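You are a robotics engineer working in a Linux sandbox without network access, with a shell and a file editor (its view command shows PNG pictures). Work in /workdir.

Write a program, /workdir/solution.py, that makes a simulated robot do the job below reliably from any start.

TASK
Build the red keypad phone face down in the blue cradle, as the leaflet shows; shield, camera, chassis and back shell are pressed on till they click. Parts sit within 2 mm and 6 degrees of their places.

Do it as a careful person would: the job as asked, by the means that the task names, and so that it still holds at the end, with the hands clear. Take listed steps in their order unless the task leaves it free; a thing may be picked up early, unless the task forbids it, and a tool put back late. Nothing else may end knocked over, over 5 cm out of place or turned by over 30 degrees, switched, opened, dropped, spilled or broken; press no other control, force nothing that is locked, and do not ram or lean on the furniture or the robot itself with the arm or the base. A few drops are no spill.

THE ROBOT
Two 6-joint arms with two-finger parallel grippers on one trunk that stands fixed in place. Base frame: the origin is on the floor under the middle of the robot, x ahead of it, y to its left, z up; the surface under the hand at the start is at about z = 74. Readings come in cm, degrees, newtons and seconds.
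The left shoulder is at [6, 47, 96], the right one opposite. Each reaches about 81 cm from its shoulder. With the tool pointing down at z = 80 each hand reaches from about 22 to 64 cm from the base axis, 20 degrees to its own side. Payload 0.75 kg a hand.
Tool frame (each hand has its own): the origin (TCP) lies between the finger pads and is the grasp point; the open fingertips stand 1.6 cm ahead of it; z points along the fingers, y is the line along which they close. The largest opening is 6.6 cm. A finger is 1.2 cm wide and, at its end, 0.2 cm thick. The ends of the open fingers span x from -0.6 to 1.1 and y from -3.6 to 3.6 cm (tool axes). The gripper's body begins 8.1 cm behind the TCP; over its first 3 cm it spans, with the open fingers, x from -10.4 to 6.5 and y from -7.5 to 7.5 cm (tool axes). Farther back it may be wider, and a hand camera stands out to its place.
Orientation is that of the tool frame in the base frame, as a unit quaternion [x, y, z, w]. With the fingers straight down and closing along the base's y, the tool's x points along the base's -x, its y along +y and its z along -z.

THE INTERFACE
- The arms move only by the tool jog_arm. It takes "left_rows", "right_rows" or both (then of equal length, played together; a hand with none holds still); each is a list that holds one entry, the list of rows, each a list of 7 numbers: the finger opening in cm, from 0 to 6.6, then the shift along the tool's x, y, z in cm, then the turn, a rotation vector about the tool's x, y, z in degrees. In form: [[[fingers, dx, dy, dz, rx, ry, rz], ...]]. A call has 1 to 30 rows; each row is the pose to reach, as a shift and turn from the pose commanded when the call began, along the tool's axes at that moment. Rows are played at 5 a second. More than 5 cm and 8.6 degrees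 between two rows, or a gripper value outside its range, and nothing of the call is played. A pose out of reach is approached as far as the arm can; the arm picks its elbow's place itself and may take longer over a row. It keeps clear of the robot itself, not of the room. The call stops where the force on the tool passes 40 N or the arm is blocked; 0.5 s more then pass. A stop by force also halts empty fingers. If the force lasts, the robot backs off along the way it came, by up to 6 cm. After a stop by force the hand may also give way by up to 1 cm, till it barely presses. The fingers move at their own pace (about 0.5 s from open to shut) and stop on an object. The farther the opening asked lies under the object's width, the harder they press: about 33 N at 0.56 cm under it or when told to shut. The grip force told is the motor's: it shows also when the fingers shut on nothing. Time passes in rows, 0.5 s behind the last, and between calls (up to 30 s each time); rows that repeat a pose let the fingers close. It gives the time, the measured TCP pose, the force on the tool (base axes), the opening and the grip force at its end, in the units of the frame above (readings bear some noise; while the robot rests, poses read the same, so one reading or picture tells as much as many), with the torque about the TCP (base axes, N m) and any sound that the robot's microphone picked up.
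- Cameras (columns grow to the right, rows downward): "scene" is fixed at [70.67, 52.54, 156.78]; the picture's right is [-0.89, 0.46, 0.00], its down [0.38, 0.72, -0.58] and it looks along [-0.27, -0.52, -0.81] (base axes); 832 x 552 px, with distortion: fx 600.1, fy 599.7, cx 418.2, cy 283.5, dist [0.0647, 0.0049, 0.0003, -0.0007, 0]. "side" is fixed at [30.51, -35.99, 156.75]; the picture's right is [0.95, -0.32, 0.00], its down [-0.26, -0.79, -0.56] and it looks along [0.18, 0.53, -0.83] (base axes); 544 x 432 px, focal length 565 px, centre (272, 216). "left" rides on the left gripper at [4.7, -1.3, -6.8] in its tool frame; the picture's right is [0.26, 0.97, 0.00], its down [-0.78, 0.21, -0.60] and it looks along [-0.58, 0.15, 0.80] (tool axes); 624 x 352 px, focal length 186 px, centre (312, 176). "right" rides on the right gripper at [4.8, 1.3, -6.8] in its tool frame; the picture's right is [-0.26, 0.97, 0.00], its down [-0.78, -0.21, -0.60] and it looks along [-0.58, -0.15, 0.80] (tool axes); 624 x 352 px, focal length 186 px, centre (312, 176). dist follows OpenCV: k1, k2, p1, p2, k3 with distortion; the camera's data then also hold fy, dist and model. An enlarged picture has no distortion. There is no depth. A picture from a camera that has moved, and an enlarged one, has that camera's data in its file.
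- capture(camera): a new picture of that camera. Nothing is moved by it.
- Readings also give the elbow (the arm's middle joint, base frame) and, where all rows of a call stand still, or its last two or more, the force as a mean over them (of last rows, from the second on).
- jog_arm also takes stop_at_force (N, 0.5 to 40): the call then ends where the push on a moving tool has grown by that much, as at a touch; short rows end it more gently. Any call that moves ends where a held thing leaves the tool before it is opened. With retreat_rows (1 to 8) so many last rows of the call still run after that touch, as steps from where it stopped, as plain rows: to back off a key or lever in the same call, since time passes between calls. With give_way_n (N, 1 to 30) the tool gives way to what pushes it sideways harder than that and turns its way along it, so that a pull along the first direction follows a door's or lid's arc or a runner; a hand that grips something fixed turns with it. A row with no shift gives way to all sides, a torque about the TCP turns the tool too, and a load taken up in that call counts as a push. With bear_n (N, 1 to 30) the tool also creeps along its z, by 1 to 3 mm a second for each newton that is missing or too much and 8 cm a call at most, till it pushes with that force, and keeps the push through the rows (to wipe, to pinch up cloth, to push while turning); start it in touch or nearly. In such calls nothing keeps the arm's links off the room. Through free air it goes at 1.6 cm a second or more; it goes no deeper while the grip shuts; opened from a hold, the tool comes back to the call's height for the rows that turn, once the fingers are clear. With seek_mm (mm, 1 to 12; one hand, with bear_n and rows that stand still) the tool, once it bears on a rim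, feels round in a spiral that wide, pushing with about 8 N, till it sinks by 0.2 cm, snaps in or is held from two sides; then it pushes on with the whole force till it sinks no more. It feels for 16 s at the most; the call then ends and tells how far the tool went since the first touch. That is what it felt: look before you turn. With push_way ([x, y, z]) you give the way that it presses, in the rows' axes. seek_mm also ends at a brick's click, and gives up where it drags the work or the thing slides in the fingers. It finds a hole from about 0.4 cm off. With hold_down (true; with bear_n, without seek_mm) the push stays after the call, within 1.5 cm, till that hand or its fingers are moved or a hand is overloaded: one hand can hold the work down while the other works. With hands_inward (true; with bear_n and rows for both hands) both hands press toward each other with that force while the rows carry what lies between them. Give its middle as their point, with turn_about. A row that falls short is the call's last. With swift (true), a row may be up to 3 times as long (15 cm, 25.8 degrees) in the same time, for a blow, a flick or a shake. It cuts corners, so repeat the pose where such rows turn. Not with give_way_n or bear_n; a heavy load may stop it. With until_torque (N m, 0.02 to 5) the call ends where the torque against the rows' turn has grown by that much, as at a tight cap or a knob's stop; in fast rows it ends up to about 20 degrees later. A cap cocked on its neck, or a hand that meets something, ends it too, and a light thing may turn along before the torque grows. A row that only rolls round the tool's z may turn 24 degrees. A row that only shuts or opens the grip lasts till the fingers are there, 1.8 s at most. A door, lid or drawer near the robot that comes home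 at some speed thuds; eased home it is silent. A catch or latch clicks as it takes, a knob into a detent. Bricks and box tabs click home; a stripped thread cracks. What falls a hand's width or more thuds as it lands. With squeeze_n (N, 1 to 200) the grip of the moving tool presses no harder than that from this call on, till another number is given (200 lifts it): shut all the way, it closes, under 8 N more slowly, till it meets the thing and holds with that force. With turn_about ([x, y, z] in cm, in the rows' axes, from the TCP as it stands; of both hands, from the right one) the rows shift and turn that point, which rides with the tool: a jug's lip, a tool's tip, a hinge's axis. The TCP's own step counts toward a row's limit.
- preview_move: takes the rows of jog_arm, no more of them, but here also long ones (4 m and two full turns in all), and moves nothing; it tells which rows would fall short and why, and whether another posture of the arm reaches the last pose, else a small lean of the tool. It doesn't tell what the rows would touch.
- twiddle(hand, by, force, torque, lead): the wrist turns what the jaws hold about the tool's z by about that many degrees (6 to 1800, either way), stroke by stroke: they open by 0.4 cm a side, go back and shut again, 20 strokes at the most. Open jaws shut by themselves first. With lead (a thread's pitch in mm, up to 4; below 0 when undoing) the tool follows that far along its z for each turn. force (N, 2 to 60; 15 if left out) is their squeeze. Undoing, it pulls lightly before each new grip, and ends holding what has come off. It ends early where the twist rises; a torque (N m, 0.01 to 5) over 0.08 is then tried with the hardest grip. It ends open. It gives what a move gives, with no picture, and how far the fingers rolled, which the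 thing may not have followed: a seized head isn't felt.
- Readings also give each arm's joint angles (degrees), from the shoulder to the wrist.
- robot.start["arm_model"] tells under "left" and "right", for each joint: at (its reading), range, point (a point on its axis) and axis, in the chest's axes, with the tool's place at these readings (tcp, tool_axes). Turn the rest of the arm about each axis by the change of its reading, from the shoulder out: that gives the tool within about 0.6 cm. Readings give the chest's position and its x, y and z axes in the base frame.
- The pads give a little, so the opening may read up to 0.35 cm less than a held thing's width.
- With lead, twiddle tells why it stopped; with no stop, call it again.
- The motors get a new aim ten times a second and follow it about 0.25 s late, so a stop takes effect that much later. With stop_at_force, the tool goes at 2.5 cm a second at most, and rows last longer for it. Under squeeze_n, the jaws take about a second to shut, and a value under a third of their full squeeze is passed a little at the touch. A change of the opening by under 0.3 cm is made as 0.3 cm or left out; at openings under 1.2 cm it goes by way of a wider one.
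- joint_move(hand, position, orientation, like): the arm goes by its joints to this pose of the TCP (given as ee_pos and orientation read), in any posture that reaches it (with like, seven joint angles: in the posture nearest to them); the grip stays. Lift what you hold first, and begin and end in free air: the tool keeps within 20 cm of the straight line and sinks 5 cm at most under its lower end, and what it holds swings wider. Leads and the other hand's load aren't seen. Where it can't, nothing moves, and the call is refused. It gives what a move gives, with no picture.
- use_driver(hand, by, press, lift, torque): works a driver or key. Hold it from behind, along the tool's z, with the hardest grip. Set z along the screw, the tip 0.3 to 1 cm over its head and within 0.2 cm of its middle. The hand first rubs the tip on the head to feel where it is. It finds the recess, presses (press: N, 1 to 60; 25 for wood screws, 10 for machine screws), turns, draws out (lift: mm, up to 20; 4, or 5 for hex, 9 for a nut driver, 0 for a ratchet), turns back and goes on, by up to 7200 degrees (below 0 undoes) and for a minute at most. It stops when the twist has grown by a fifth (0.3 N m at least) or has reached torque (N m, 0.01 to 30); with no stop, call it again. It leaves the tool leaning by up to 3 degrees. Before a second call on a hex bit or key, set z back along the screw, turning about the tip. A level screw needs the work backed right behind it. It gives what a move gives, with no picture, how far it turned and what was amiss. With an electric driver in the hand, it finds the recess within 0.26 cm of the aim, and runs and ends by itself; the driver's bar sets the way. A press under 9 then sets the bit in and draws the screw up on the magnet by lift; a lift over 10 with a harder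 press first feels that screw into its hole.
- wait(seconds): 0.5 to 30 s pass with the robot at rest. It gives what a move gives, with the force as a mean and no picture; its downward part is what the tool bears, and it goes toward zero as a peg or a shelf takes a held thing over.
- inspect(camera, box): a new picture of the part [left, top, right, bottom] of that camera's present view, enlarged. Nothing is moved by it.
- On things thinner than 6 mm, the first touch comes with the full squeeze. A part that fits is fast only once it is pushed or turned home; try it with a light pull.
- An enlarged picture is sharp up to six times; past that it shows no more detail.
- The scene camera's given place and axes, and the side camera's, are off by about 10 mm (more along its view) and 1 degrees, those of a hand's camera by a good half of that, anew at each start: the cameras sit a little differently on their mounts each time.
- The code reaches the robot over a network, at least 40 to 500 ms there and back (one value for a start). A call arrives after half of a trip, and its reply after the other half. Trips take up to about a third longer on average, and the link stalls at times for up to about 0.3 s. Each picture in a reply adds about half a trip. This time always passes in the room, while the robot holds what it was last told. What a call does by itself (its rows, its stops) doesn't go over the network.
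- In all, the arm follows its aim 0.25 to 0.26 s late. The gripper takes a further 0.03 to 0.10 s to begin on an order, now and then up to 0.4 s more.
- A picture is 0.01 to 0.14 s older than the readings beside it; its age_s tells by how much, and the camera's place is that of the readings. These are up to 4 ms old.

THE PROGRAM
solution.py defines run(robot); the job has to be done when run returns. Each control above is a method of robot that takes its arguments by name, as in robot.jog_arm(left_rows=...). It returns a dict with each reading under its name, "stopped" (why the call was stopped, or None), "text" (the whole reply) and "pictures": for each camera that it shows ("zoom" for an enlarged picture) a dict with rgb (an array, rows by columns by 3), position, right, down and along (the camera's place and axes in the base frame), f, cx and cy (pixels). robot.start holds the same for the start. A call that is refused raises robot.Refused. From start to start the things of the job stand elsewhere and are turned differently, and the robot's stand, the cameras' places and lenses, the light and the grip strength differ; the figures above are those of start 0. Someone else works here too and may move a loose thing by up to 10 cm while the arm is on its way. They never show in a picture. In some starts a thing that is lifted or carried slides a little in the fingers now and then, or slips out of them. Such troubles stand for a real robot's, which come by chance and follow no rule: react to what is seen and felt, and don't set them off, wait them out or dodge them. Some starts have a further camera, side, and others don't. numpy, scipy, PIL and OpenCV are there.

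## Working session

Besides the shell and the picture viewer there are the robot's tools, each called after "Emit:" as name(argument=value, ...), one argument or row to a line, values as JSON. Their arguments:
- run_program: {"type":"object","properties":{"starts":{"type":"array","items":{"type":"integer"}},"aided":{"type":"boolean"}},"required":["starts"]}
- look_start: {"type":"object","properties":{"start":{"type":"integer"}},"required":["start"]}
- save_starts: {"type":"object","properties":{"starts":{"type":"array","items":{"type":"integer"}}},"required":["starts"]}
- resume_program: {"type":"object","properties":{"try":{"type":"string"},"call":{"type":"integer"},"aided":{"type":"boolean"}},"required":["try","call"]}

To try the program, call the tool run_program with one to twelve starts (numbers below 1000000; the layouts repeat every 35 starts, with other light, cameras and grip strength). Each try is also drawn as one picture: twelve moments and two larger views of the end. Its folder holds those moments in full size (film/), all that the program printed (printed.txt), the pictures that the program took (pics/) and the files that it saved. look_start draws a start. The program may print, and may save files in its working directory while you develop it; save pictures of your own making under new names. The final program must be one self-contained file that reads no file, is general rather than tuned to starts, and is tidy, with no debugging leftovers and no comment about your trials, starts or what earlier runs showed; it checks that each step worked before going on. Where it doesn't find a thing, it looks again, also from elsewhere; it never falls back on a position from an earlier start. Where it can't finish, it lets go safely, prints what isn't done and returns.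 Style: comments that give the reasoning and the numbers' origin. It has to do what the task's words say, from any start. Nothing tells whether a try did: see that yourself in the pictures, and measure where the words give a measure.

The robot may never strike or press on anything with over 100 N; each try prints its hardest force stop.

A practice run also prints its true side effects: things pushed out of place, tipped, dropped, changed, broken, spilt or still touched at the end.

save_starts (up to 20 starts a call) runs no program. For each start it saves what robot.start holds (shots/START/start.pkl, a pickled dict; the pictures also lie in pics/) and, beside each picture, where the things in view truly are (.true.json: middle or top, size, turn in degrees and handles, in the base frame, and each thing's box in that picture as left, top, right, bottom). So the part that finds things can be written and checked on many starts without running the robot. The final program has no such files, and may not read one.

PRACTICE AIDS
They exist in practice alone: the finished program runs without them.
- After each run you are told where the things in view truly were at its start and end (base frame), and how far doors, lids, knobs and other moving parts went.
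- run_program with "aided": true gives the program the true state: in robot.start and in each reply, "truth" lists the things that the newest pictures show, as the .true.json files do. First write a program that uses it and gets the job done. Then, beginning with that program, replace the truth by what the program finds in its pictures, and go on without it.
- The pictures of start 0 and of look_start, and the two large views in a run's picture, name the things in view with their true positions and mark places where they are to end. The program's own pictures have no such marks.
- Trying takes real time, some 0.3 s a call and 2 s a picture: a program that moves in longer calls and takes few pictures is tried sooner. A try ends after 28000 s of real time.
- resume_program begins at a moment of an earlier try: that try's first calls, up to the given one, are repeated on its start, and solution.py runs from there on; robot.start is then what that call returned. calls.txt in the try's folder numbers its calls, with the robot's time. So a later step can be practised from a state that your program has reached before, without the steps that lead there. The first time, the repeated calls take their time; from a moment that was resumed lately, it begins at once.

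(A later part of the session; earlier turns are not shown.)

```bash
cd /workdir; cat src/d_arm.py src/e_space.py
```

```text
from a_geometry import *
from c_vision import *

# --------------------------------------------------------------------- arm

MOVING = [0, 1, 3, 4, 5, 6]  # the third of the seven joints is locked
# Friction: a joint stands still while its command minus its angle lies in a band, but for a slow creep toward the
# band's middle. Middle and half width in degrees, and the share crept in one call; fitted to small moves in free air.
BAND_MIDDLE = np.array([0.0, -1.48, -0.43, 0.05, -0.02, 0.05])
BAND_HALF = np.array([0.2, 1.22, 0.52, 0.13, 0.25, 0.23])
CREEP = np.array([0.11, 0.03, 0.15, 0.02, 0.08, 0.05])
# The robot plays each pose with a random error: so many degrees in each joint, and so many cm along the arm.
JITTER, REACH_JITTER = np.array([0.06, 0.17, 0.1, 0.12, 0.13, 0.17]), 0.06
STIFFNESS = np.array([1.5, 5.0, 6.5, 0.5, 2.5, 0.25])  # N m a degree, from pressing on the table
OPEN = 6.6
TIP = np.array([0.3, 0.0, 1.6])  # between the fingertips, in the tool's frame


class Linkage:
    """Kinematics of one arm in the base frame: waist, shoulder, elbow and a three-axis wrist."""

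    def __init__(self, start, hand):
        model = start["arm_model"][hand]
        points = np.array(model["point"])
        self.shoulder = points[1] + start["chest position"]
        upper = points[3] - points[1]
        self.upper, self.fore, self.hand = length(upper), length(points[5] - points[3]), length(model["tcp"] - points[5])
        # The upper arm is cranked: it leans forward by this much at a reading of zero.
        forward = np.cross(model["axis"][1], UP)
        self.crank = np.degrees(np.arctan2(upper @ forward, upper[2])) - model["at"][1]
        mirror = np.sign(model["axis"][0][2])
        self.signs = np.array([mirror, 1, 1, mirror, 1, mirror])
        self.limits = np.array(model["range"])[MOVING]

    def forward(self, joints):
        a = np.moveaxis(joints * self.signs, -1, 0)
        return (pose(place=self.shoulder) @ spin(2, a[0]) @ spin(1, a[1] + self.crank) @ shift(0, 0, self.upper)
                @ spin(1, a[2] - self.crank) @ shift(0, 0, self.fore)
                @ spin(2, a[3]) @ spin(1, a[4]) @ shift(0, 0, self.hand) @ spin(2, a[5]))

    def backward(self, T):
        """Joint angles with the elbow up and the wrist bent down; a pose out of reach gives a straight arm."""
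        wrist = T[..., :3, 3] - self.hand * T[..., :3, 2] - self.shoulder
        waist = np.degrees(np.arctan2(wrist[..., 1], wrist[..., 0]))
        bend = np.arccos(np.clip((length(wrist) ** 2 - self.upper ** 2 - self.fore ** 2) / (2 * self.upper * self.fore), -1, 1))
        lean = angle(wrist, UP) - np.degrees(np.arctan2(self.fore * np.sin(bend), self.upper + self.fore * np.cos(bend)))
        bend = np.degrees(bend)
        M = inverse(spin(2, waist) @ spin(1, lean + bend)) @ T
        wrist_angles = np.degrees([np.arctan2(M[..., 1, 2], M[..., 0, 2]), np.arccos(np.clip(M[..., 2, 2], -1, 1)),
                                   np.arctan2(M[..., 2, 1], -M[..., 2, 0])])
        return np.stack([waist, lean - self.crank, bend + self.crank, *wrist_angles], -1) * self.signs

    def room(self, joints):
        """Degrees left before a joint's limit, a nearly straight elbow or a nearly straight wrist."""
        to_limit = np.minimum(joints - self.limits[:, 0], self.limits[:, 1] - joints).min(-1)
        return np.minimum(to_limit, np.minimum((joints[..., 2] - self.crank - 18) / 2, joints[..., 4] - 15))


class Arm:
    """One arm: where its tool truly is in the scene, learnt from its camera, and how to bring it somewhere."""

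    # Errors to be learnt: the scene's pose in the base frame, joint zeros, sag of the joints under their load,
    # and a fixed error of the tool's frame. Their usual sizes come from fits to many views.
    DOUBT = np.r_[10, 10, 1, 0.7, 0.7, 8, np.full(6, 3.0), np.full(3, 0.7), np.full(3, 0.1), np.full(3, 0.4)]
    UNEXPLAINED = np.r_[np.full(3, 0.03), np.full(3, 0.08)]

    def __init__(self, robot, hand):
        self.robot, self.hand, self.linkage = robot, hand, Linkage(robot.start, hand)
        self.side = np.sign(self.linkage.shoulder[1])
        self.snaps, self.held = 0, None
        self.read(robot.start)
        self.command, self.opening = self.linkage.forward(self.joints), OPEN
        self.read_mount = inverse(self.command) @ Picture(robot.start["pictures"][hand]).read_pose
        self.mount, self.cast = self.read_mount, np.zeros(3)
        self.band_offset, self.jitter, self.adrift = np.zeros(6), np.zeros(6), False
        self.base, self.errors, self.error_spread = np.eye(4), np.zeros(len(self.DOUBT)), spread(self.DOUBT)
        self.fixes, self.leftover = [], np.zeros(6)
        self.fingers = [Thing("finger", finger(side)) for side in SIDES]

    # ---- where the tool is

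    def read(self, reply):
        tool = pose(Rotation.from_quat(reply[self.hand + "_orientation"]).as_matrix(), reply[self.hand + "_ee_pos"])
        self.joints, self.gap = self.linkage.backward(tool), reply[self.hand + "_finger_gap"]

    def _sagged(self, joints, errors):
        """True joint angles: the zeros are off, and shoulder, elbow and wrist yield with their level lever."""
        linkage, true = self.linkage, joints + errors[..., 6:12]
        upper = np.sin(np.radians(joints[..., 1] + linkage.crank))
        fore = np.sin(np.radians(joints[..., 1] + joints[..., 2]))
        hand = np.sin(np.radians(joints[..., 1] + joints[..., 2] + joints[..., 4] * np.cos(np.radians(joints[..., 3]))))
        true[..., [1, 2, 4]] += errors[..., 12:15] * vector(upper + fore + 0.3 * hand, fore + 0.3 * hand, hand)
        return true

    def _ends(self, errors):
        return inverse(nudged(self.base, errors[..., :6])), nudged(np.eye(4), errors[..., 15:])

    def _model(self, joints, errors):
        before, after = self._ends(errors)
        return before @ self.linkage.forward(self._sagged(joints, errors)) @ after

    def _sensitivity(self, joints):
        """The modelled tool poses and their derivatives by the errors."""
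        tools = self._model(joints[..., None, :], self.errors + 1e-3 * np.eye(len(self.errors) + 1, len(self.errors), -1))
        return tools[..., 0, :, :], np.swapaxes(difference(tools[..., 1:, :, :], tools[..., :1, :, :]), -1, -2) / 1e-3

    def _nearness(self, joints):
        """What the model left unexplained at the last fix still holds close to that posture."""
        return np.exp(-length(joints - self.fixes[-1][0]) / 25) if self.fixes else np.zeros(np.shape(joints)[:-1])

    def tool_at(self, joints):
        return nudged(self._model(joints, self.errors), self._nearness(joints)[..., None] * self.leftover)

    def joints_for(self, tools):
        before, after = self._ends(self.errors)
        true = self.linkage.backward(inverse(before) @ tools @ inverse(after))
        true = self.linkage.backward(
            inverse(before) @ nudged(tools, -self._nearness(true - self.errors[6:12])[..., None] * self.leftover) @ inverse(after))
        joints = true
        for _ in range(3):
            joints = joints + true - self._sagged(joints, self.errors)
        return joints

    def room(self, tools):
        """Degrees that the joints have to spare at these tool poses; negative where they are out of reach."""
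        joints = self.joints_for(tools)
        true_bend = self._sagged(joints, self.errors)[..., 2] - self.linkage.crank
        return np.minimum(self.linkage.room(joints), (true_bend - 18) / 2)

    @property
    def tool(self):
        return self.tool_at(self.joints)

    def tool_spread(self):
        slopes = self._sensitivity(self.joints)[1]
        return slopes @ self.error_spread @ slopes.T + spread(self.UNEXPLAINED * (2.5 - self._nearness(self.joints)))

    def learn(self, tool):
        """Note where the tool was seen to be, and fit the errors to all such fixes."""
        # Fixes from nearly the same posture share their error, so the newest stands for them all.
        self.fixes = [fix for fix in self.fixes if length(fix[0] - self.joints) > 6] + [(self.joints, tool)]
        joints, seen = map(np.array, zip(*self.fixes))
        for _ in range(3):
            tools, slopes = self._sensitivity(joints)
            misses = difference(seen, tools) / self.UNEXPLAINED
            weights = 1 / np.sqrt(1 + np.mean(misses ** 2, 1) / 100)[:, None]
            rows = (slopes * (weights / self.UNEXPLAINED)[..., None]).reshape(-1, len(self.errors))
            self.error_spread = np.linalg.inv(rows.T @ rows + spread(1 / self.DOUBT))
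            self.errors = self.errors + self.error_spread @ (rows.T @ (misses * weights).ravel() - self.errors / self.DOUBT ** 2)
        self.leftover = difference(tool, self._model(self.joints, self.errors))

    # ---- pictures

    def picture(self, point=None, across=None):
        """A new picture: the whole view, or an enlargement that is so many cm high at a point of the tool's frame."""
        if point is None:
            shot = self.robot.capture(camera=self.hand)["pictures"][self.hand]
        else:
            whole = Picture(self.robot.start["pictures"][self.hand])
            seen = carry(inverse(self.mount), point)
            half = whole.size / 2 * np.clip(across * whole.f / seen[2] / whole.size[1], 1 / 6, 1)
            middle = np.clip(whole.pixels(seen), half, whole.size - half)
            box = np.rint(np.r_[middle - half, middle + half]).astype(int).tolist()
            shot = self.robot.inspect(camera=self.hand, box=box)["pictures"]["zoom"]
        picture = Picture(shot, point is None)
        picture.joints = self.joints = self.linkage.backward(picture.read_pose @ inverse(self.read_mount))
        return picture

    def riders(self, tool):
        """The fingers and what they hold, posed for this pose of the tool."""
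        for thing, side in zip(self.fingers, SIDES):
            thing.pose = tool @ shift(0, side * self.gap / 2, 0)
        if self.held:
            self.held.pose = tool @ self.held.grip
        return self.fingers + [self.held] * bool(self.held)

    # ---- moving

    def release(self):
        """Note that the held part has left the fingers."""
        self.riders(self.tool)
        self.held.grip, self.held.known, self.held = None, False, None

    def heed(self, reply):
        """Take in the reply to a move. Raises Stopped if the robot has cut the move short."""
        self.read(reply)
        self.snaps += "snap" in reply["text"].partition("heard:")[2]
        if reply["stopped"] or "out of reach" in reply["text"]:
            # The robot now commands about the pose that it had got to; only a move by the joints makes it certain.
            self.command, self.adrift = self.linkage.forward(self.joints + self.band(self.joints)[0]), True
        if self.held and (self.gap < 0.1 or "left the tool" in reply["text"]):
            self.release()
            raise Stopped
        if reply["stopped"]:
            raise Stopped

    def jog(self, commands, **options):
        """Play poses of the base frame as rows, with more between them where a step would be too long."""
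        while len(commands):
            batch = [self.command]
            while len(commands) and len(batch) <= 30:
                step = difference(commands[0], batch[-1])
                pieces = int(max(length(step[:3]) / 4.5, length(step[3:]) / 8)) + 1
                batch.append(nudged(batch[-1], step / pieces))
                commands = commands[1:] if pieces == 1 else commands
            rows = difference(inverse(self.command) @ np.array(batch[1:]), np.eye(4))
            self.command = batch[-1]
            self.heed(self.robot.jog_arm(**{self.hand + "_rows": [[[self.opening, *row] for row in rows.tolist()]]}, **options))

    def jump(self, tool):
        """A move by the joints, in free air, to a pose of the base frame."""
        with suppress(self.robot.Refused):
            reply = self.robot.joint_move(hand=self.hand, position=tool[:3, 3].tolist(),
                                          orientation=Rotation.from_matrix(tool[:3, :3]).as_quat().tolist(),
                                          like=np.insert(self.linkage.backward(tool), 2, 0).tolist())
            self.command, self.adrift = tool, False
            self.heed(reply)

    def grip(self, opening, seconds=0.5, **options):
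        """Work the fingers, with a fine move that keeps their tips in place and down, and give them their time in a rest."""
        self.opening = float(np.clip(opening, 0, OPEN))
        self.edge(carry(self.tool, TIP) - 0.04 * UP, True, **options)
        self.heed(self.robot.wait(seconds=seconds))

    def band(self, joints):
        """Middles and half widths of the friction bands. The shoulder's sinks and widens as the arm reaches out."""
        lever = np.sin(np.radians(joints[..., 1] + self.linkage.crank)) + np.sin(np.radians(joints[..., 1] + joints[..., 2]))
        load = (lever - 1.6)[..., None] * np.eye(6)[1]
        return BAND_MIDDLE + self.band_offset - 0.9 * load, BAND_HALF + 0.5 * load

    def follow(self, path, pace):
        """Go through joint angles, at pace cm a row. Each command leads by the band, so all joints set off together."""
        path = np.vstack([self.joints, path])
        steps = np.abs(difference(self.linkage.forward(path[1:]), self.linkage.forward(path[:-1])))
        cost = np.r_[0, np.cumsum(np.maximum(length(steps[:, :3]) / pace, length(steps[:, 3:]) / 6) + 1e-6)]
        # The first rows take up the bands, and the last ones slow down.
        marks = np.r_[0, 0, np.arange(0.4, cost[-1] - 0.5), max(cost[-1] - 0.25, cost[-1] * 0.7), cost[-1]]
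        rows = np.array([np.interp(marks, cost, joint) for joint in path.T]).T
        ways = np.diff(rows[1:], axis=0)
        leads = np.clip(ways[np.clip(np.arange(len(rows)) - 2, 0, None)] / 0.03, -1, 1)
        middles, halves = self.band(rows)
        commands = rows + middles + leads * halves
        commands[0] = (commands[1] + self.linkage.backward(self.command)) / 2
        self.jog(self.linkage.forward(commands))
        self.jitter = np.zeros(6)

    def straight(self, tool, pace=0.8):
        """A straight move of the tool to a pose of the scene."""
        start = self.tool
        self.follow(self.joints_for(nudged(start, np.outer(np.linspace(0.1, 1, 10), difference(tool, start)))), pace)

    def edge(self, goal, touching=False, **options):
        """A fine move that brings the fingertips to a point. The command is only shifted, since the robot plays turns
        with an error of about 0.3 degrees; the shift allows for the joints that will stick."""
        before, commanded = self.joints, self.linkage.backward(self.command)
        probes = 0.01 * np.eye(6)
        tools = self.tool_at(np.vstack([before, before + probes]))
        here = carry(tools, TIP)
        point_slopes, turn_slopes = (here[1:] - here[0]) / 0.01, difference(tools[1:], tools[0])[:, 3:] / 0.01
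        command_slopes = (self.linkage.backward(nudged(self.command, probes[:3])) - commanded) / 0.01
        middle, half = self.band(before)
        along = REACH_JITTER * unit(carry(self.command, [0, 0, -self.linkage.hand]) - self.linkage.shoulder) @ command_slopes
        draws = DICE.normal(size=(20, 1, 7)) @ np.vstack([np.diag(JITTER), along])
        draws = np.vstack([draws, -draws])

        def slack(shifts):
            """Each joint's command, counted from the middle of its band. A small shift keeps most of the last error."""
            return commanded + shifts @ command_slopes - middle - before + 0.8 * np.exp(-length(shifts) / 1.5)[..., None] * self.jitter

        def motion(slacks):
            return slacks - np.clip(slacks, -half, half) * (1 - CREEP)

        def merit(shifts):
            moved = motion(slack(shifts) + draws)
            miss = (here[0] + moved @ point_slopes - goal) * [1, 1, 0.6]
            return -np.mean(length(miss) ** 2 + (0.04 * length(moved @ turn_slopes)) ** 2, 0) - (0.01 * length(shifts)) ** 2

        way = self.base[:3, :3] @ (goal - here[0])
        step = max((climb(merit, way, spread([size] * 3), 9) for size in (0.2, 0.8)), key=lambda found: found[1])[0]
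        # A row that stands still makes the wrist wander, by 1 mm at the tips.
        step, pieces = unit(step) * max(length(step), 0.04), int(length(step) / 0.25) + 1
        self.jog(nudged(self.command, np.outer(np.arange(1, pieces + 1) / pieces, np.r_[step, 0, 0, 0])), **options)
        if not touching:
            # How each joint has moved tells the error that it was played with; a little of that error is lasting.
            usual, grid = np.hypot(JITTER, along), np.linspace(-4, 4, 41)[:, None]
            guesses = slack(step) + grid * usual
            odds = np.exp(-0.5 * grid ** 2) * (np.exp(-0.5 * ((motion(guesses) + before - self.joints) / (0.06 + 0.15 * usual)) ** 2) + 1e-9)
            error = np.sum(odds * guesses, 0) / odds.sum(0) - (self.linkage.backward(self.command) - middle - before)
            self.jitter, self.band_offset = 0.9 * error, 0.98 * self.band_offset - 0.1 * error

    def bear_down(self, point, forces):
        """Press with a point of the tool's frame that rests on something, harder and harder till a snap is heard
        or the point slides off. Each joint's command leads by its own share of the load: a command that is merely
        lowered would also push sideways, with some two thirds of the force."""
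        heights = carry(self.linkage.forward(self.joints + 0.01 * np.eye(7, 6, -1)), point)[:, 2]
        per_newton = np.degrees(heights[0] - heights[1:]) / STIFFNESS
        rest, spot, snaps, last = self.linkage.backward(self.command), carry(self.tool, point), self.snaps, 0
        for force in forces:
            ramp = np.r_[np.linspace(last, force, 6)[1:], force, force]
            self.jog(self.linkage.forward(rest + np.outer(ramp, per_newton)))
            last = force
            if self.snaps > snaps or length((carry(self.tool, point) - spot)[:2]) > 0.3:
                break
        self.jog(self.linkage.forward(rest + np.outer(np.linspace(last, 0, 5)[1:], per_newton)))
from a_geometry import *
from b_models import *
from c_vision import *
from d_arm import *

# ------------------------------------------------------- parts and free space


class Part(Thing):
    """A part of the phone. seat is its place in the frame of its host; it looks the same every period degrees."""

    def __init__(self, build, host, seat, period=360, clicks=False, hollow=False, body=None):
        x, y = STANDS[build.__name__][:2]
        super().__init__(build.__name__, build(), shift(x, y, STAND))
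        self.host, self.seat, self.period, self.clicks = host, shift(*seat), period, clicks
        self.body = body or self.solids[0]  # what the fingers may grip
        self.hull = self.corners[ConvexHull(self.corners).vertices]
        self.small, self.covers = self.size[0] < 3, self.size[0] > 10
        self.pressed_in_hand = clicks and self.size[0] < 1.5  # fingertips would slide off so small a top
        self.leeway = 0.22 if self.covers else 0.16  # for seated(), which counts a turn as well: this keeps within 2 mm
        self.known, self.fitted, self.grip, self.spread = False, False, None, spread(np.ones(6))
        self._sample_faces()
        # Points that may touch a support. A hollow part rests on its rim alone.
        step = max(0.15, self.size[0] / 60)
        outline = cv2.convexHull(self.corners[:, :2].astype(np.float32))[:, 0]
        rim = np.vstack([np.linspace(a, b, int(length(b - a) / step) + 1, False) for a, b in zip(outline, np.roll(outline, 1, 0))])
        upper = self.solids[0].corners[:, 2].max()
        sole = self.points[(self.normals[:, 2] < -0.9) & (not hollow)]
        crown = self.points[self.points[:, 2] > upper - 0.01]
        self.feet = np.vstack([np.c_[rim, np.full(len(rim), z)] for z in (0, upper)] + [sole[::2], crown[::4]])

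    def _sample_faces(self):
        """Evenly spread points on the outside, with paint and normal, found by rays from six sides."""
        self.step = np.sqrt(self.size[0] * self.size[1] / np.clip(25 * self.size[0] * self.size[1], 110, 300))
        found, alone = [], [Thing("", self.solids)]
        for axis in range(3):
            counts = [1 if k == axis else max(2, round(self.size[k] / self.step)) for k in range(3)]
            grid = lattice(*[(np.arange(n) + 0.5) / n - 0.5 for n in counts]) * self.size + self.middle
            area = np.prod(self.size) / self.size[axis] / len(grid)
            for side in SIDES:
                eye = self.middle + 1000 * side * np.eye(3)[axis]
                hits = Hits(alone, pose(place=eye), grid - eye)
                good = (hits.thing == 0) & (hits.normal[:, axis] * side > 0.7)
                points = eye + hits.depth[good, None] * (grid - eye)[good]
                found.append((points, hits.normal[good], hits.paint[good], area / np.abs(hits.normal[good, axis])))
        # Small marks would fall between the points, so each gets one of its own.
        marks = [solid for solid in self.solids if solid.flat and solid.radius < min(0.6, self.size[0] / 8)]
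        found += [([mark.middle], [UP], [PAINT_NAMES.index(mark.paint)], [0.02 * self.size[0] * self.size[1]]) for mark in marks]
        self.points, self.normals, self.paints, self.areas = map(np.concatenate, zip(*found))
        self.areas *= self.paints != PAINT_NAMES.index("glass")
        self.area = self.areas[self.normals[:, 2] > 0.7].sum()

    def twin(self, T, like):
        """Of the poses that look like T, the one turned least from another pose."""
        turned = heading(inverse(T) @ like)
        return T @ spin(2, np.round(turned / self.period) * self.period if self.period else turned)

    def goal(self):
        return self.host.pose @ self.seat

    def offset(self):
        return difference(self.pose, self.twin(self.goal(), self.pose))

    def seated(self, within):
        """Whether the part lies no farther from its place than this, sideways, and about as level and low as that allows.
        The pockets leave 0.5 mm all round, and a part that has caught on a wall lies at least twice as far to one side."""
        off, radius, rise = self.offset(), self.size[:2].max() / 2, 0.7 * (within - 0.1)
        aside = length(off[:2]) + 0.7 * radius * abs(np.radians(off[5])) - 0.02 * self.small
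        return bool(aside < within and length(off[3:5]) < 0.7 + np.degrees(rise / radius) and abs(off[2]) < 0.1 + 1.5 * rise + 0.15 / radius)

    def offers(self):
        """Poses, relative to the goal, in which the part may be offered to its place, and the cost of each. A round
        part may have any heading. A small one may go in with one edge first, which lets the hand lean farther."""
        if not self.period:
            return spin(2, np.arange(0, 360, 20)), np.zeros(18)
        slants = [np.eye(4)] + [spin(axis, degrees) for axis in (0, 1) for degrees in (-9, -5, 5, 9) if self.size[0] < 1.5]
        slants = np.array(slants)
        return shift(0, 0, -carry(slants, self.corners)[..., 2].min(1)) @ slants, (tilt(slants) / 4) ** 2


def kit():
    """The bench, and the parts in the order of the leaflet."""
    cradle = Thing("bench", bench())
    front = Part(housing, cradle, (0, 0, 1.4), body=block(0, 0, 12.4, 5.4, 0, 0.35, "red", 0.7))
    # The board is too thin to be pinched off a flat top, so it is taken by its card holder.
    main = Part(board, front, (0, 0, 0.6), body=block(0.71, 0, 2.63, 1.82, 0.15, 0.44, "steel"))
    inner = Part(chassis, front, (0, 0, 0.35), clicks=True, hollow=True)
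    return cradle, [
        front, Part(display, front, (2.0, 0, 0.135)), Part(keypad, front, (-2.9, 0, 0)),
        Part(earpiece, front, (5.29, 0, 0.135), 180), Part(microphone, front, (-5.58, 0, 0.135), 180), main,
        Part(shield, main, (-2.8, 0, 0.09), 180, clicks=True, hollow=True), Part(camera, main, (4.81, 0, 0.09), 90, clicks=True),
        Part(buzzer, main, (-4.7, -1.3, 0.09), 0), inner, Part(loudspeaker, inner, (-4.3, 0, 0.92), 0),
        Part(lamp, inner, (4.7, 1.6, 0.92), 0), Part(battery, inner, (0.41, 0, 0.92)),
        Part(shell, inner, (0, 0, 0.92), clicks=True, hollow=True)]


class Relief:
    """The height of things over the table, on a grid. margin widens them (or narrows them, if negative)."""

    CELL, CORNER, SHAPE = 0.05, np.array([-25.0, -42.0]), (1000, 1680)
    # Room that is not ours: the neighbouring kits, one with a tall column, and the leaflet, which leans back.
    KEEP_OUT = [block(2, 38.5, 24, 14, 0, 3, "table"), block(2, -38.5, 24, 14, 0, 5.5, "table"),
                block(10.5, -36.8, 5, 4, 0, 19, "table"), *[block(26 + k, 0, 20, 90, 0, 2 * k + 1, "table") for k in range(9)]]

    def __init__(self, things, margin=0.0):
        self.map = np.zeros(self.SHAPE, np.float32)
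        bodies = [solid.corners for solid in self.KEEP_OUT]
        bodies += [carry(thing.pose, solid.corners) for thing in things for solid in thing.solids if not solid.flat]
        for corners in sorted(bodies, key=lambda corners: corners[:, 2].max()):
            outline = np.rint(16 * (corners[:, 1::-1] - self.CORNER[::-1]) / self.CELL).astype(np.int32)
            cv2.fillConvexPoly(self.map, cv2.convexHull(outline), float(corners[:, 2].max()), shift=4)
        square = np.ones((2 * round(abs(margin) / self.CELL) + 1,) * 2, np.uint8)
        self.map = (cv2.dilate if margin > 0 else cv2.erode)(self.map, square)

    def at(self, points):
        cells = np.clip(((points[..., :2] - self.CORNER) / self.CELL + 0.5).astype(int), 0, np.array(self.SHAPE) - 1)
        return self.map[cells[..., 0], cells[..., 1]]

    def depth(self, poses, points):
        """For each pose, how far its deepest point lies below the relief; negative if all are clear of it."""
        flat = poses.reshape(-1, 4, 4)
        batches = (carry(flat[k:k + 500], points) for k in range(0, len(flat), 500))
        return np.concatenate([(self.at(p) - p[..., 2]).max(-1) for p in batches]).reshape(poses.shape[:-2])

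    def rest(self, part, poses, slack):
        """The poses let down till the part touches, how far its middle then lies within the points of touch,
        and how much these differ in height."""
        feet = carry(poses, part.feet)
        ground = self.at(feet)
        sunk = ground - feet[..., 2]
        deepest = sunk.max(-1)
        ways = spin(2, np.arange(0, 360, 30))[:, :2, 0]
        reach = (feet[..., :2] - carry(poses, part.middle)[..., None, :2]).astype(np.float32) @ ways.T.astype(np.float32)
        clear = sunk < deepest[..., None] - slack
        reach[clear] = -9
        ledge = np.where(clear, -99, ground).max(-1) - np.where(clear, 99, ground).min(-1)
        return shift(0, 0, deepest) @ poses, reach.max(-2).min(-1), ledge


def finger_points(*gaps):
    """Points round both fingers, closer toward the tips, in the tool's frame."""
    low, high = finger()[0].corners.reshape(2, 4, 3)
    rings = []
    for back in (0, 0.15, 0.35, 0.6, 0.9, 1.3, 1.8, 2.4, 3.2, 4.1):
        corners = high + (low - high) * back / (high[0, 2] - low[0, 2])
        rings += [np.linspace(a, b, int(length(b - a) / (0.13 + 0.3 * back)) + 1, False) for a, b in zip(corners, np.roll(corners, 1, 0))]
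    return np.vstack([(np.vstack(rings) + [0, gap / 2, 0]) * [1, side, 1] for gap in gaps for side in SIDES])


# The rest of the hand: the fingers' roots and rail, the holder that stands out on one side, the camera on the other,
# and the wrist. The outer sizes are those of the robot's description.
BODY_POINTS = np.vstack([lattice([-2.7, 0, 2.7], np.linspace(-7.5, 7.5, 8), [-5.5, -8.1, -11.0]),
                         lattice([-10.4, -8.2, -6.0], [-2.6, 0, 2.6], [-8.1, -11.0, -13.0]),
                         lattice([4.3, 6.5], [-2.4, 0, 2.4], [-6.0, -8.1]), lattice([-4, 4], [-4, 4], [-14, -17, -20, -23])])
```

```bash
cd /workdir; cat src/dev.py mk.py; cat src/brief.py; cat lg.sh
```

```text
# dev wrapper: logging, overlays, snapshots, resume
import os
os.environ['OPENBLAS_NUM_THREADS']='1'; os.environ['OMP_NUM_THREADS']='1'
import sys,time,pickle,traceback,functools,json,glob,re
import h_job,f_scene,d_arm,g_plan
from h_job import *
cv2.setNumThreads(1)
np.set_printoptions(precision=2,suppress=True,linewidth=220)
NAMES={'front housing':'housing','display module':'display','rubber keypad':'keypad','earpiece capsule':'earpiece','blue microphone':'microphone','green main board':'board','processor shield':'shield','camera module':'camera','brass buzzer motor':'buzzer','grey chassis':'chassis','round loudspeaker':'loudspeaker','white torch lamp':'lamp','yellow battery':'battery','red back shell':'shell'}
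class G: f=None; calls=0; t=0; n=0; B=None; depth=0; truth={}; stops=[]
def log(*a):
    if G.f: print(f'[{G.calls} {G.t:.0f}]'+' '*G.depth,*a,file=G.f,flush=True)
def fmt(T): return f'({T[0,3]:.2f} {T[1,3]:.2f} {T[2,3]:.2f} h{heading(T):.1f} t{tilt(T):.1f})'
class Proxy:
    def __init__(s,r): s._r=r; s.start=r.start; s.Refused=r.Refused
    def __getattr__(s,n):
        f=getattr(s._r,n)
        def g(**k):
            r=G.reply=f(**k); G.calls+=1; G.t=r.get('t',G.t)
            if r.get('stopped'): log('STOPPED',r['stopped']); G.stops.append(G.calls)
            extra=[l for l in r['text'].split('\n') if not re.match(r'(t:|left_|right_|chest|left joints|right joints|truth)',l)] if n not in('capture','inspect') else []
            extra=[l for l in extra if not l.startswith('stop')]
            if extra: log('TEXT',' | '.join(extra)[:400])
            for t in r.get('truth') or []:
                if isinstance(t,dict) and t.get('name') in NAMES: G.truth[NAMES[t['name']]]=t
            return r
        return g
def state(B):
    return dict(parts=[(p.pose,p.grip,p.spread,p.known) for p in B.scene.parts],active=B.active and B.active.hand,
        fitted=[p.name for p in B.scene.parts if p.fitted],misc=(B.taken_from,B.hold_seen),
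        arms=[{**{k:v for k,v in vars(a).items() if k not in('robot','fingers','held','reply','whole')},'held':a.held and a.held.name} for a in B.arms])
def restore(B,st):
    P={p.name:p for p in B.scene.parts}
    for p,s in zip(B.scene.parts,st['parts']): p.pose,p.grip,p.spread,p.known=s
    for a,s in zip(B.arms,st['arms']): vars(a).update({k:v for k,v in s.items() if k!='band'}); a.held=P.get(s['held'])
    B.active=next((a for a in B.arms if a.hand==st['active']),None); [setattr(p,'fitted',p.name in st['fitted']) for p in B.scene.parts]; B.taken_from,B.hold_seen=st.get('misc',(None,False))
def overlay(S,arm,pic,tool):
    tool=tool@inverse(arm.tool)@arm.tool_at(pic.joints); things=S.things()+arm.riders(tool)
    E=Edges(pic,tool@arm.mount,things,range(len(things)),spacing=5); im=(255*(pic.rgb[...,::-1]/255.)**0.7).astype(np.uint8).copy()
    if len(E.thing):
        off,m=E.search(3); w=weigh(off,m,np.zeros(len(m)),1.2)[1]
        for p,x in zip(E.pixel,w): cv2.circle(im,tuple(int(16*v) for v in p),12,(0,255,0) if x>.5 else (255,0,255),-1,cv2.LINE_AA,4)
    return im
def pack(p):
    return dict(png=cv2.imencode('.jpg',p.rgb,[cv2.IMWRITE_JPEG_QUALITY,98,cv2.IMWRITE_JPEG_SAMPLING_FACTOR,cv2.IMWRITE_JPEG_SAMPLING_FACTOR_444])[1],f=p.f,centre=p.centre,read_pose=p.read_pose,joints=p.joints)
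def unpack(d):
    T=d['read_pose']; p=Picture(dict(rgb=cv2.imdecode(d['png'],1),f=d['f'],cx=d['centre'][0]+.5,cy=d['centre'][1]+.5,right=T[:3,0],down=T[:3,1],along=T[:3,2],position=T[:3,3]),d['f']<200); p.joints=d['joints']; return p
def wrap(cls,name,before=None,after=None,indent=True):
    f=getattr(cls,name)
    @functools.wraps(f)
    def g(*a,**k):
        c=before(*a,**k) if before else None; G.depth+=indent
        try: r=f(*a,**k)
        finally: G.depth-=indent
        if after: after(c,r,*a,**k)
        return r
    setattr(cls,name,g)
def install():
    def fit_b(S,arm,pics,tool,doubt,*a): return state(G.B),arm.held and arm.held.grip
    def fit_a(c,r,S,arm,pics,tool,doubt,*a):
        if sys._getframe(2).f_code.co_name=='refind' and S.shares.get(sys._getframe(2).f_locals['part'],0)<sys._getframe(2).f_locals['share']+0.08: return
        G.n+=1; near=[p for p in S.parts if p in S.shares and length(p.centre()-r[:3,3])<7]
        log(f'fit#{G.n} {arm.hand[0]} agr{S.agreement:.2f} inn',difference(r,arm.tool),' '.join(f'{p.name[:5]}{S.shares[p]:.2f}' for p in near),*(('grip',difference(arm.held.grip,c[1])) if arm.held else ()))
        im=np.hstack([overlay(S,arm,p,r) for p in pics]); arm.riders(r)
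        cv2.imwrite(f'look/{G.n:03}.jpg',cv2.putText(im,str(G.n),(4,16),0,.55,(0,255,255)),[cv2.IMWRITE_JPEG_QUALITY,88])
        pickle.dump(dict(state=c[0],hand=arm.hand,pics=[pack(p) for p in pics],tool=tool,doubt=doubt,out=r),open(f'look/{G.n:03}.pkl','wb'))
    wrap(Scene,'fit',fit_b,fit_a)
    def rest_a(c,r,bd,part,spot,relief):
        log('resting',part.name,spot,' '.join(f'{v:.2f}{fmt(T)}' for v,T,_ in r[:3]))
        G.n+=1; pickle.dump(dict(state=state(G.B),hand=G.B.active.hand,pics=[pack(bd.picture)],part=part.name,spot=spot),open(f'look/{G.n:03}r.pkl','wb'))
    wrap(Backdrop,'resting',None,rest_a)
    wrap(Scene,'find',None,lambda c,r,S,arm,p,w,*a: log('find',p.name,r,fmt(p.pose)))
    wrap(Scene,'refind',lambda S,a,p,*x: p.pose,lambda c,r,S,a,p,*x: log('refind',p.name,difference(p.pose,c)) if c is not p.pose else None)
    wrap(Scene,'settle',lambda S,a,p,*x: (p.pose,S.shares.get(p,0)),lambda c,r,S,a,p,*x: log('settle',p.name,'was',difference(c[0],p.twin(p.goal(),c[0])),f'{c[1]:.2f}','kept' if c[0] is p.pose else f'now {S.shares.get(p,0):.2f}'))
    wrap(h_job,'calibrate_mount',None,lambda c,r,arm: log('mount',round(r,2),difference(arm.mount,arm.read_mount)))
    wrap(Builder,'hunt',lambda B,p,*x: log('hunt',p.name))
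    def pick_b(B,arm,p,g):
        pickle.dump(state(B),open(f'state_{G.calls}.pkl','wb')); t=p.pose@g; log('PICK',p.name,fmt(p.pose),arm.hand,f'lean{180-tilt(t):.0f} camlow{t[2,0]<0} room{float(arm.room(t)):.1f} tip',carry(g,TIP),f'z{carry(g,TIP_CORNERS)[:,2].min():.2f} w{grip_width(p,g):.2f}')
    wrap(Builder,'pick',pick_b,lambda c,r,B,arm,p,g: log('picked',bool(arm.held),p.known,'gap',arm.gap,*(('vs plan',difference(inverse(p.grip),g)) if arm.held else ())))
    def put_b(B,arm,place,precise):
        p=arm.held; log('PUT',p.name,fmt(place()),precise,f'room{float(arm.room(place()@inverse(p.grip))):.1f}'); return p
    def put_a(p,r,B,arm,place,precise): log('put done' if not arm.held else 'put REPLAN',precise,p.known,fmt(p.pose),'off',difference(p.pose,p.twin(p.goal() if precise else place(),p.pose)))
    wrap(Builder,'put',put_b,put_a)
    a0=Builder.aim
    def aim(B,arm,place,planned):
        try: r=a0(B,arm,place,planned)
        except Stopped: log('put REPLAN',difference(arm.held.grip,planned),B.hold_seen); raise
        log('aim',difference(arm.held.pose,arm.held.twin(place(),arm.held.pose)),'raised',round((r@arm.held.grip)[2,3]-place()[2,3],2)); return r
    Builder.aim=aim
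    wrap(Builder,'check',None,lambda c,r,B,arm,p,*x: r or log('CHECK FAILED',p.name,B.scene.shares.get(p)))
    wrap(Scene,'look',None,lambda c,r,S,*x: r or log('LOOK FAILED'),False)
    wrap(Scene,'orient',lambda S,a,p,*x: p.pose,lambda c,r,S,a,p,*x: log('ORIENT',p.name,fmt(c),'->',fmt(p.pose)) if length(difference(p.twin(p.pose,c),c)[3:])>30 else None)
    wrap(Builder,'confirm',lambda B,ps: log('confirm'),lambda c,r,B,ps: log('confirmed',*[f'{p.name}:{p.known}{difference(p.pose,p.twin(p.goal(),p.pose))[:3]}' for p in ps]))
    f0=Builder.land
    def land(*a): r=f0(*a); log('land' if r else 'land CAUGHT',carry(a[0].tool,TIP)-carry(a[1],TIP)); return r
    Builder.land=staticmethod(land)
    wrap(Builder,'press',lambda B,p: (pickle.dump(state(B),open(f'state_{G.calls}.pkl','wb')),log('PRESS',p.name)),lambda c,r,B,p: log('pressed',[a.snaps for a in B.arms],'off',difference(p.pose,p.twin(p.goal(),p.pose))))
    wrap(Arm,'edge',lambda a,goal,*x,**k: goal-carry(a.tool,TIP),lambda c,r,a,goal,*x,**k: log('edge want',c,'miss',carry(a.tool,TIP)-goal,'F',G.reply[a.hand+'_ft_force']))
    wrap(Arm,'straight',None,lambda c,r,a,T,*x,**k: log('straight miss',difference(a.tool,T),'band',a.band_offset))
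    wrap(Arm,'grip',lambda a,*x,**k: carry(a.tool,TIP),lambda c,r,a,o,*x,**k: log('grip',round(float(o),2),'gap',a.gap,'force',G.reply[a.hand+'_grasp_force'],'moved',carry(a.tool,TIP)-c))
    def jog_a(c,r,a,cmds,**k):
        if sys._getframe(2).f_code.co_name=='bear_down': log('bear tip',carry(a.tool,TIP),'F',G.reply[a.hand+'_ft_force'])
        pickle.dump(dict(call=G.calls,hand=a.hand,t=G.t,before=c[0],cmd0=a.linkage.backward(c[1]),band=c[2],cmds=a.linkage.backward(cmds),after=a.joints,ok=r,opt=k,why=sys._getframe(2).f_code.co_name,F=G.reply[a.hand+'_ft_force'],held=a.held and a.held.name),G.moves); G.moves.flush()
    G.moves=open('moves.pkl','wb'); wrap(Arm,'jog',lambda a,*x,**k:(a.joints,a.command,a.band_offset.copy()),jog_a,False)
    def part_b(B,p):
        log('=====',p.name); pickle.dump(state(B),open(f'state_{G.calls}.pkl','wb'))
    wrap(Builder,'fit',part_b)
    wrap(Builder,'survey',None,lambda c,r,B: compare(B))
def main(robot,script,resume=None):
    os.makedirs('look',exist_ok=True); G.f=open('log.txt','w'); install(); t0=time.time()
    P=Proxy(robot)
    if resume: P.start=pickle.load(open(os.path.dirname(resume)+'/start.pkl','rb'))
    pickle.dump(dict(P.start),open('start.pkl','wb'))
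    B=G.B=Builder(P)
    if resume:
        restore(B,pickle.load(open(resume,'rb'))); G.calls=int(re.findall(r'state_(\d+)',resume)[0])
    try: script(B)
    except Exception: print(''.join(traceback.format_exc().splitlines(True)[-5:])[-500:]); log(traceback.format_exc())
    pickle.dump(state(B),open(f'state_{G.calls}.pkl','wb'))
    print(f'calls {G.calls} t {G.t:.0f} real {time.time()-t0:.0f} cpu {time.process_time():.0f} stops {G.stops} fitted {sum(p.fitted for p in B.scene.parts)}')
def layout_truth(s):
    T={}
    for f in glob.glob(f'/workdir/shots/{s%35}/pics/*.true.json'):
        for t in json.load(open(f))['things']:
            if t['name'] in NAMES: T[NAMES[t['name']]]=t
    h=T['housing']['centre']; o=np.array([min((46.5,51.5),key=lambda v:abs(v+6.5-h[0])),min((12,7,2,-3),key=lambda v:abs(v+10-h[1])),74])
    return T,o
def compare(B):
    T,o=layout_truth(int(re.findall(r'start(\d+)',os.getcwd())[0])); bad=[]
    for p in B.scene.parts:
        if p.name not in T: continue
        t=T[p.name]; d=p.centre()-(np.array(t['centre'])-o); dy=wrapped(heading(p.pose)-t['yaw']-90,p.period) if p.period else 0
        line=f"{p.name} {p.known} d{d} yaw{dy:.0f} tilt{tilt(p.pose):.0f}/{t['tilt']}"; log(line)
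        if not p.known or length(d)>.2 or abs(tilt(p.pose)-t['tilt'])>4 or abs(dy)>3: bad.append(line)
    print('survey:',bad or 'ok')
# usage: mk.py  -> dev stub, whole job;  mk.py part,part,... [state.pkl]  -> dev stub that fits these parts only
import sys,os
if len(sys.argv)==1:
    body='''    try: B.build()
    except dev.Trouble as t: print('TROUBLE',t); dev.log('TROUBLE',t)
    B.insist(B.finish)'''; r=None
else:
    names=sys.argv[1].split(','); r=os.path.abspath(sys.argv[2]) if len(sys.argv)>2 else None
    body=f'''    if {r is None}: B.survey()
    for p in B.scene.parts:
        if p.name in {names}: B.fit(p); p.fitted=True
    B.insist(B.finish)'''
open('/workdir/solution.py','w').write(f'''import sys; sys.path.insert(0,'/workdir/src')
import dev
def script(B):
{body}
def run(robot): dev.main(robot,script,{r!r})
''')
# brief.py 'RUN*' : one line per start and part with anything unusual
import sys,glob,re
for d in sorted(glob.glob('/workdir/runs/'+sys.argv[1])):
    out=[];cur=None;ev='';c0=0
    def flush(c):
        if cur and not re.fullmatch(r'P[lr]SK?(!c)?|P[lr]S!c',ev): out.append(f'{cur[:5]}@{c0}:{ev}')
    for l in open(d+'/log.txt',errors='ignore'):
        m=re.match(r'\[(\d+) ',l)
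        if not m:
            if 'Error' in l: ev+=' ERROR '+l.strip()[:80]
            continue
        c=int(m[1])
        if '=====' in l: flush(c); cur=l.split()[-1]; ev=''; c0=c
        elif 'PICK' in l: ev+='P'+('l' if ' left ' in l else 'r')
        elif 'picked False' in l: ev+='x'
        elif 'PUT' in l: ev+='S' if ') True' in l else 'd'
        elif 'REPLAN' in l: ev+='~'
        elif 'CAUGHT' in l: ev+='^'
        elif ' hunt ' in l: ev+='h'
        elif 'find ' in l and ' False' in l and 'refind' not in l: ev+='?'
        elif 'PRESS' in l: ev+='!'
        elif 'heard: snap' in l: ev+='c'
        elif 'STOPPED' in l: ev+='[slip]' if 'left the tool' in l else '[FORCE]'
        elif 'out of reach' in l: ev+='[reach]' if not ev.endswith('[reach]') else ''
        elif 'LOOK FAILED' in l: ev+='L'
        elif 'CHECK FAILED' in l: ev+='C'
        elif 'ORIENT' in l: ev+='O'
        elif 'confirmed' in l and 'False' in l: ev+='[unconfirmed]'
        elif 'TROUBLE' in l: ev+=' TROUBLE'
    flush(c); print(d.split('/')[-1],c,' '.join(out))
#!/bin/bash
# lg.sh RUN [from-part] [width] [to-part] : short log
f=$(ls -d /workdir/runs/$1)/log.txt
sed -n "/===== ${2:-housing}/,/===== ${4:-zzz}/p" $f | grep -a -v -E "edge want|straight miss|fit#|grip [0-9]|resting|bear tip|settle|stops so far|land \[" | sed -E 's/ +/ /g; s/camlow(True|False) //' | cut -c1-${3:-150}
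```

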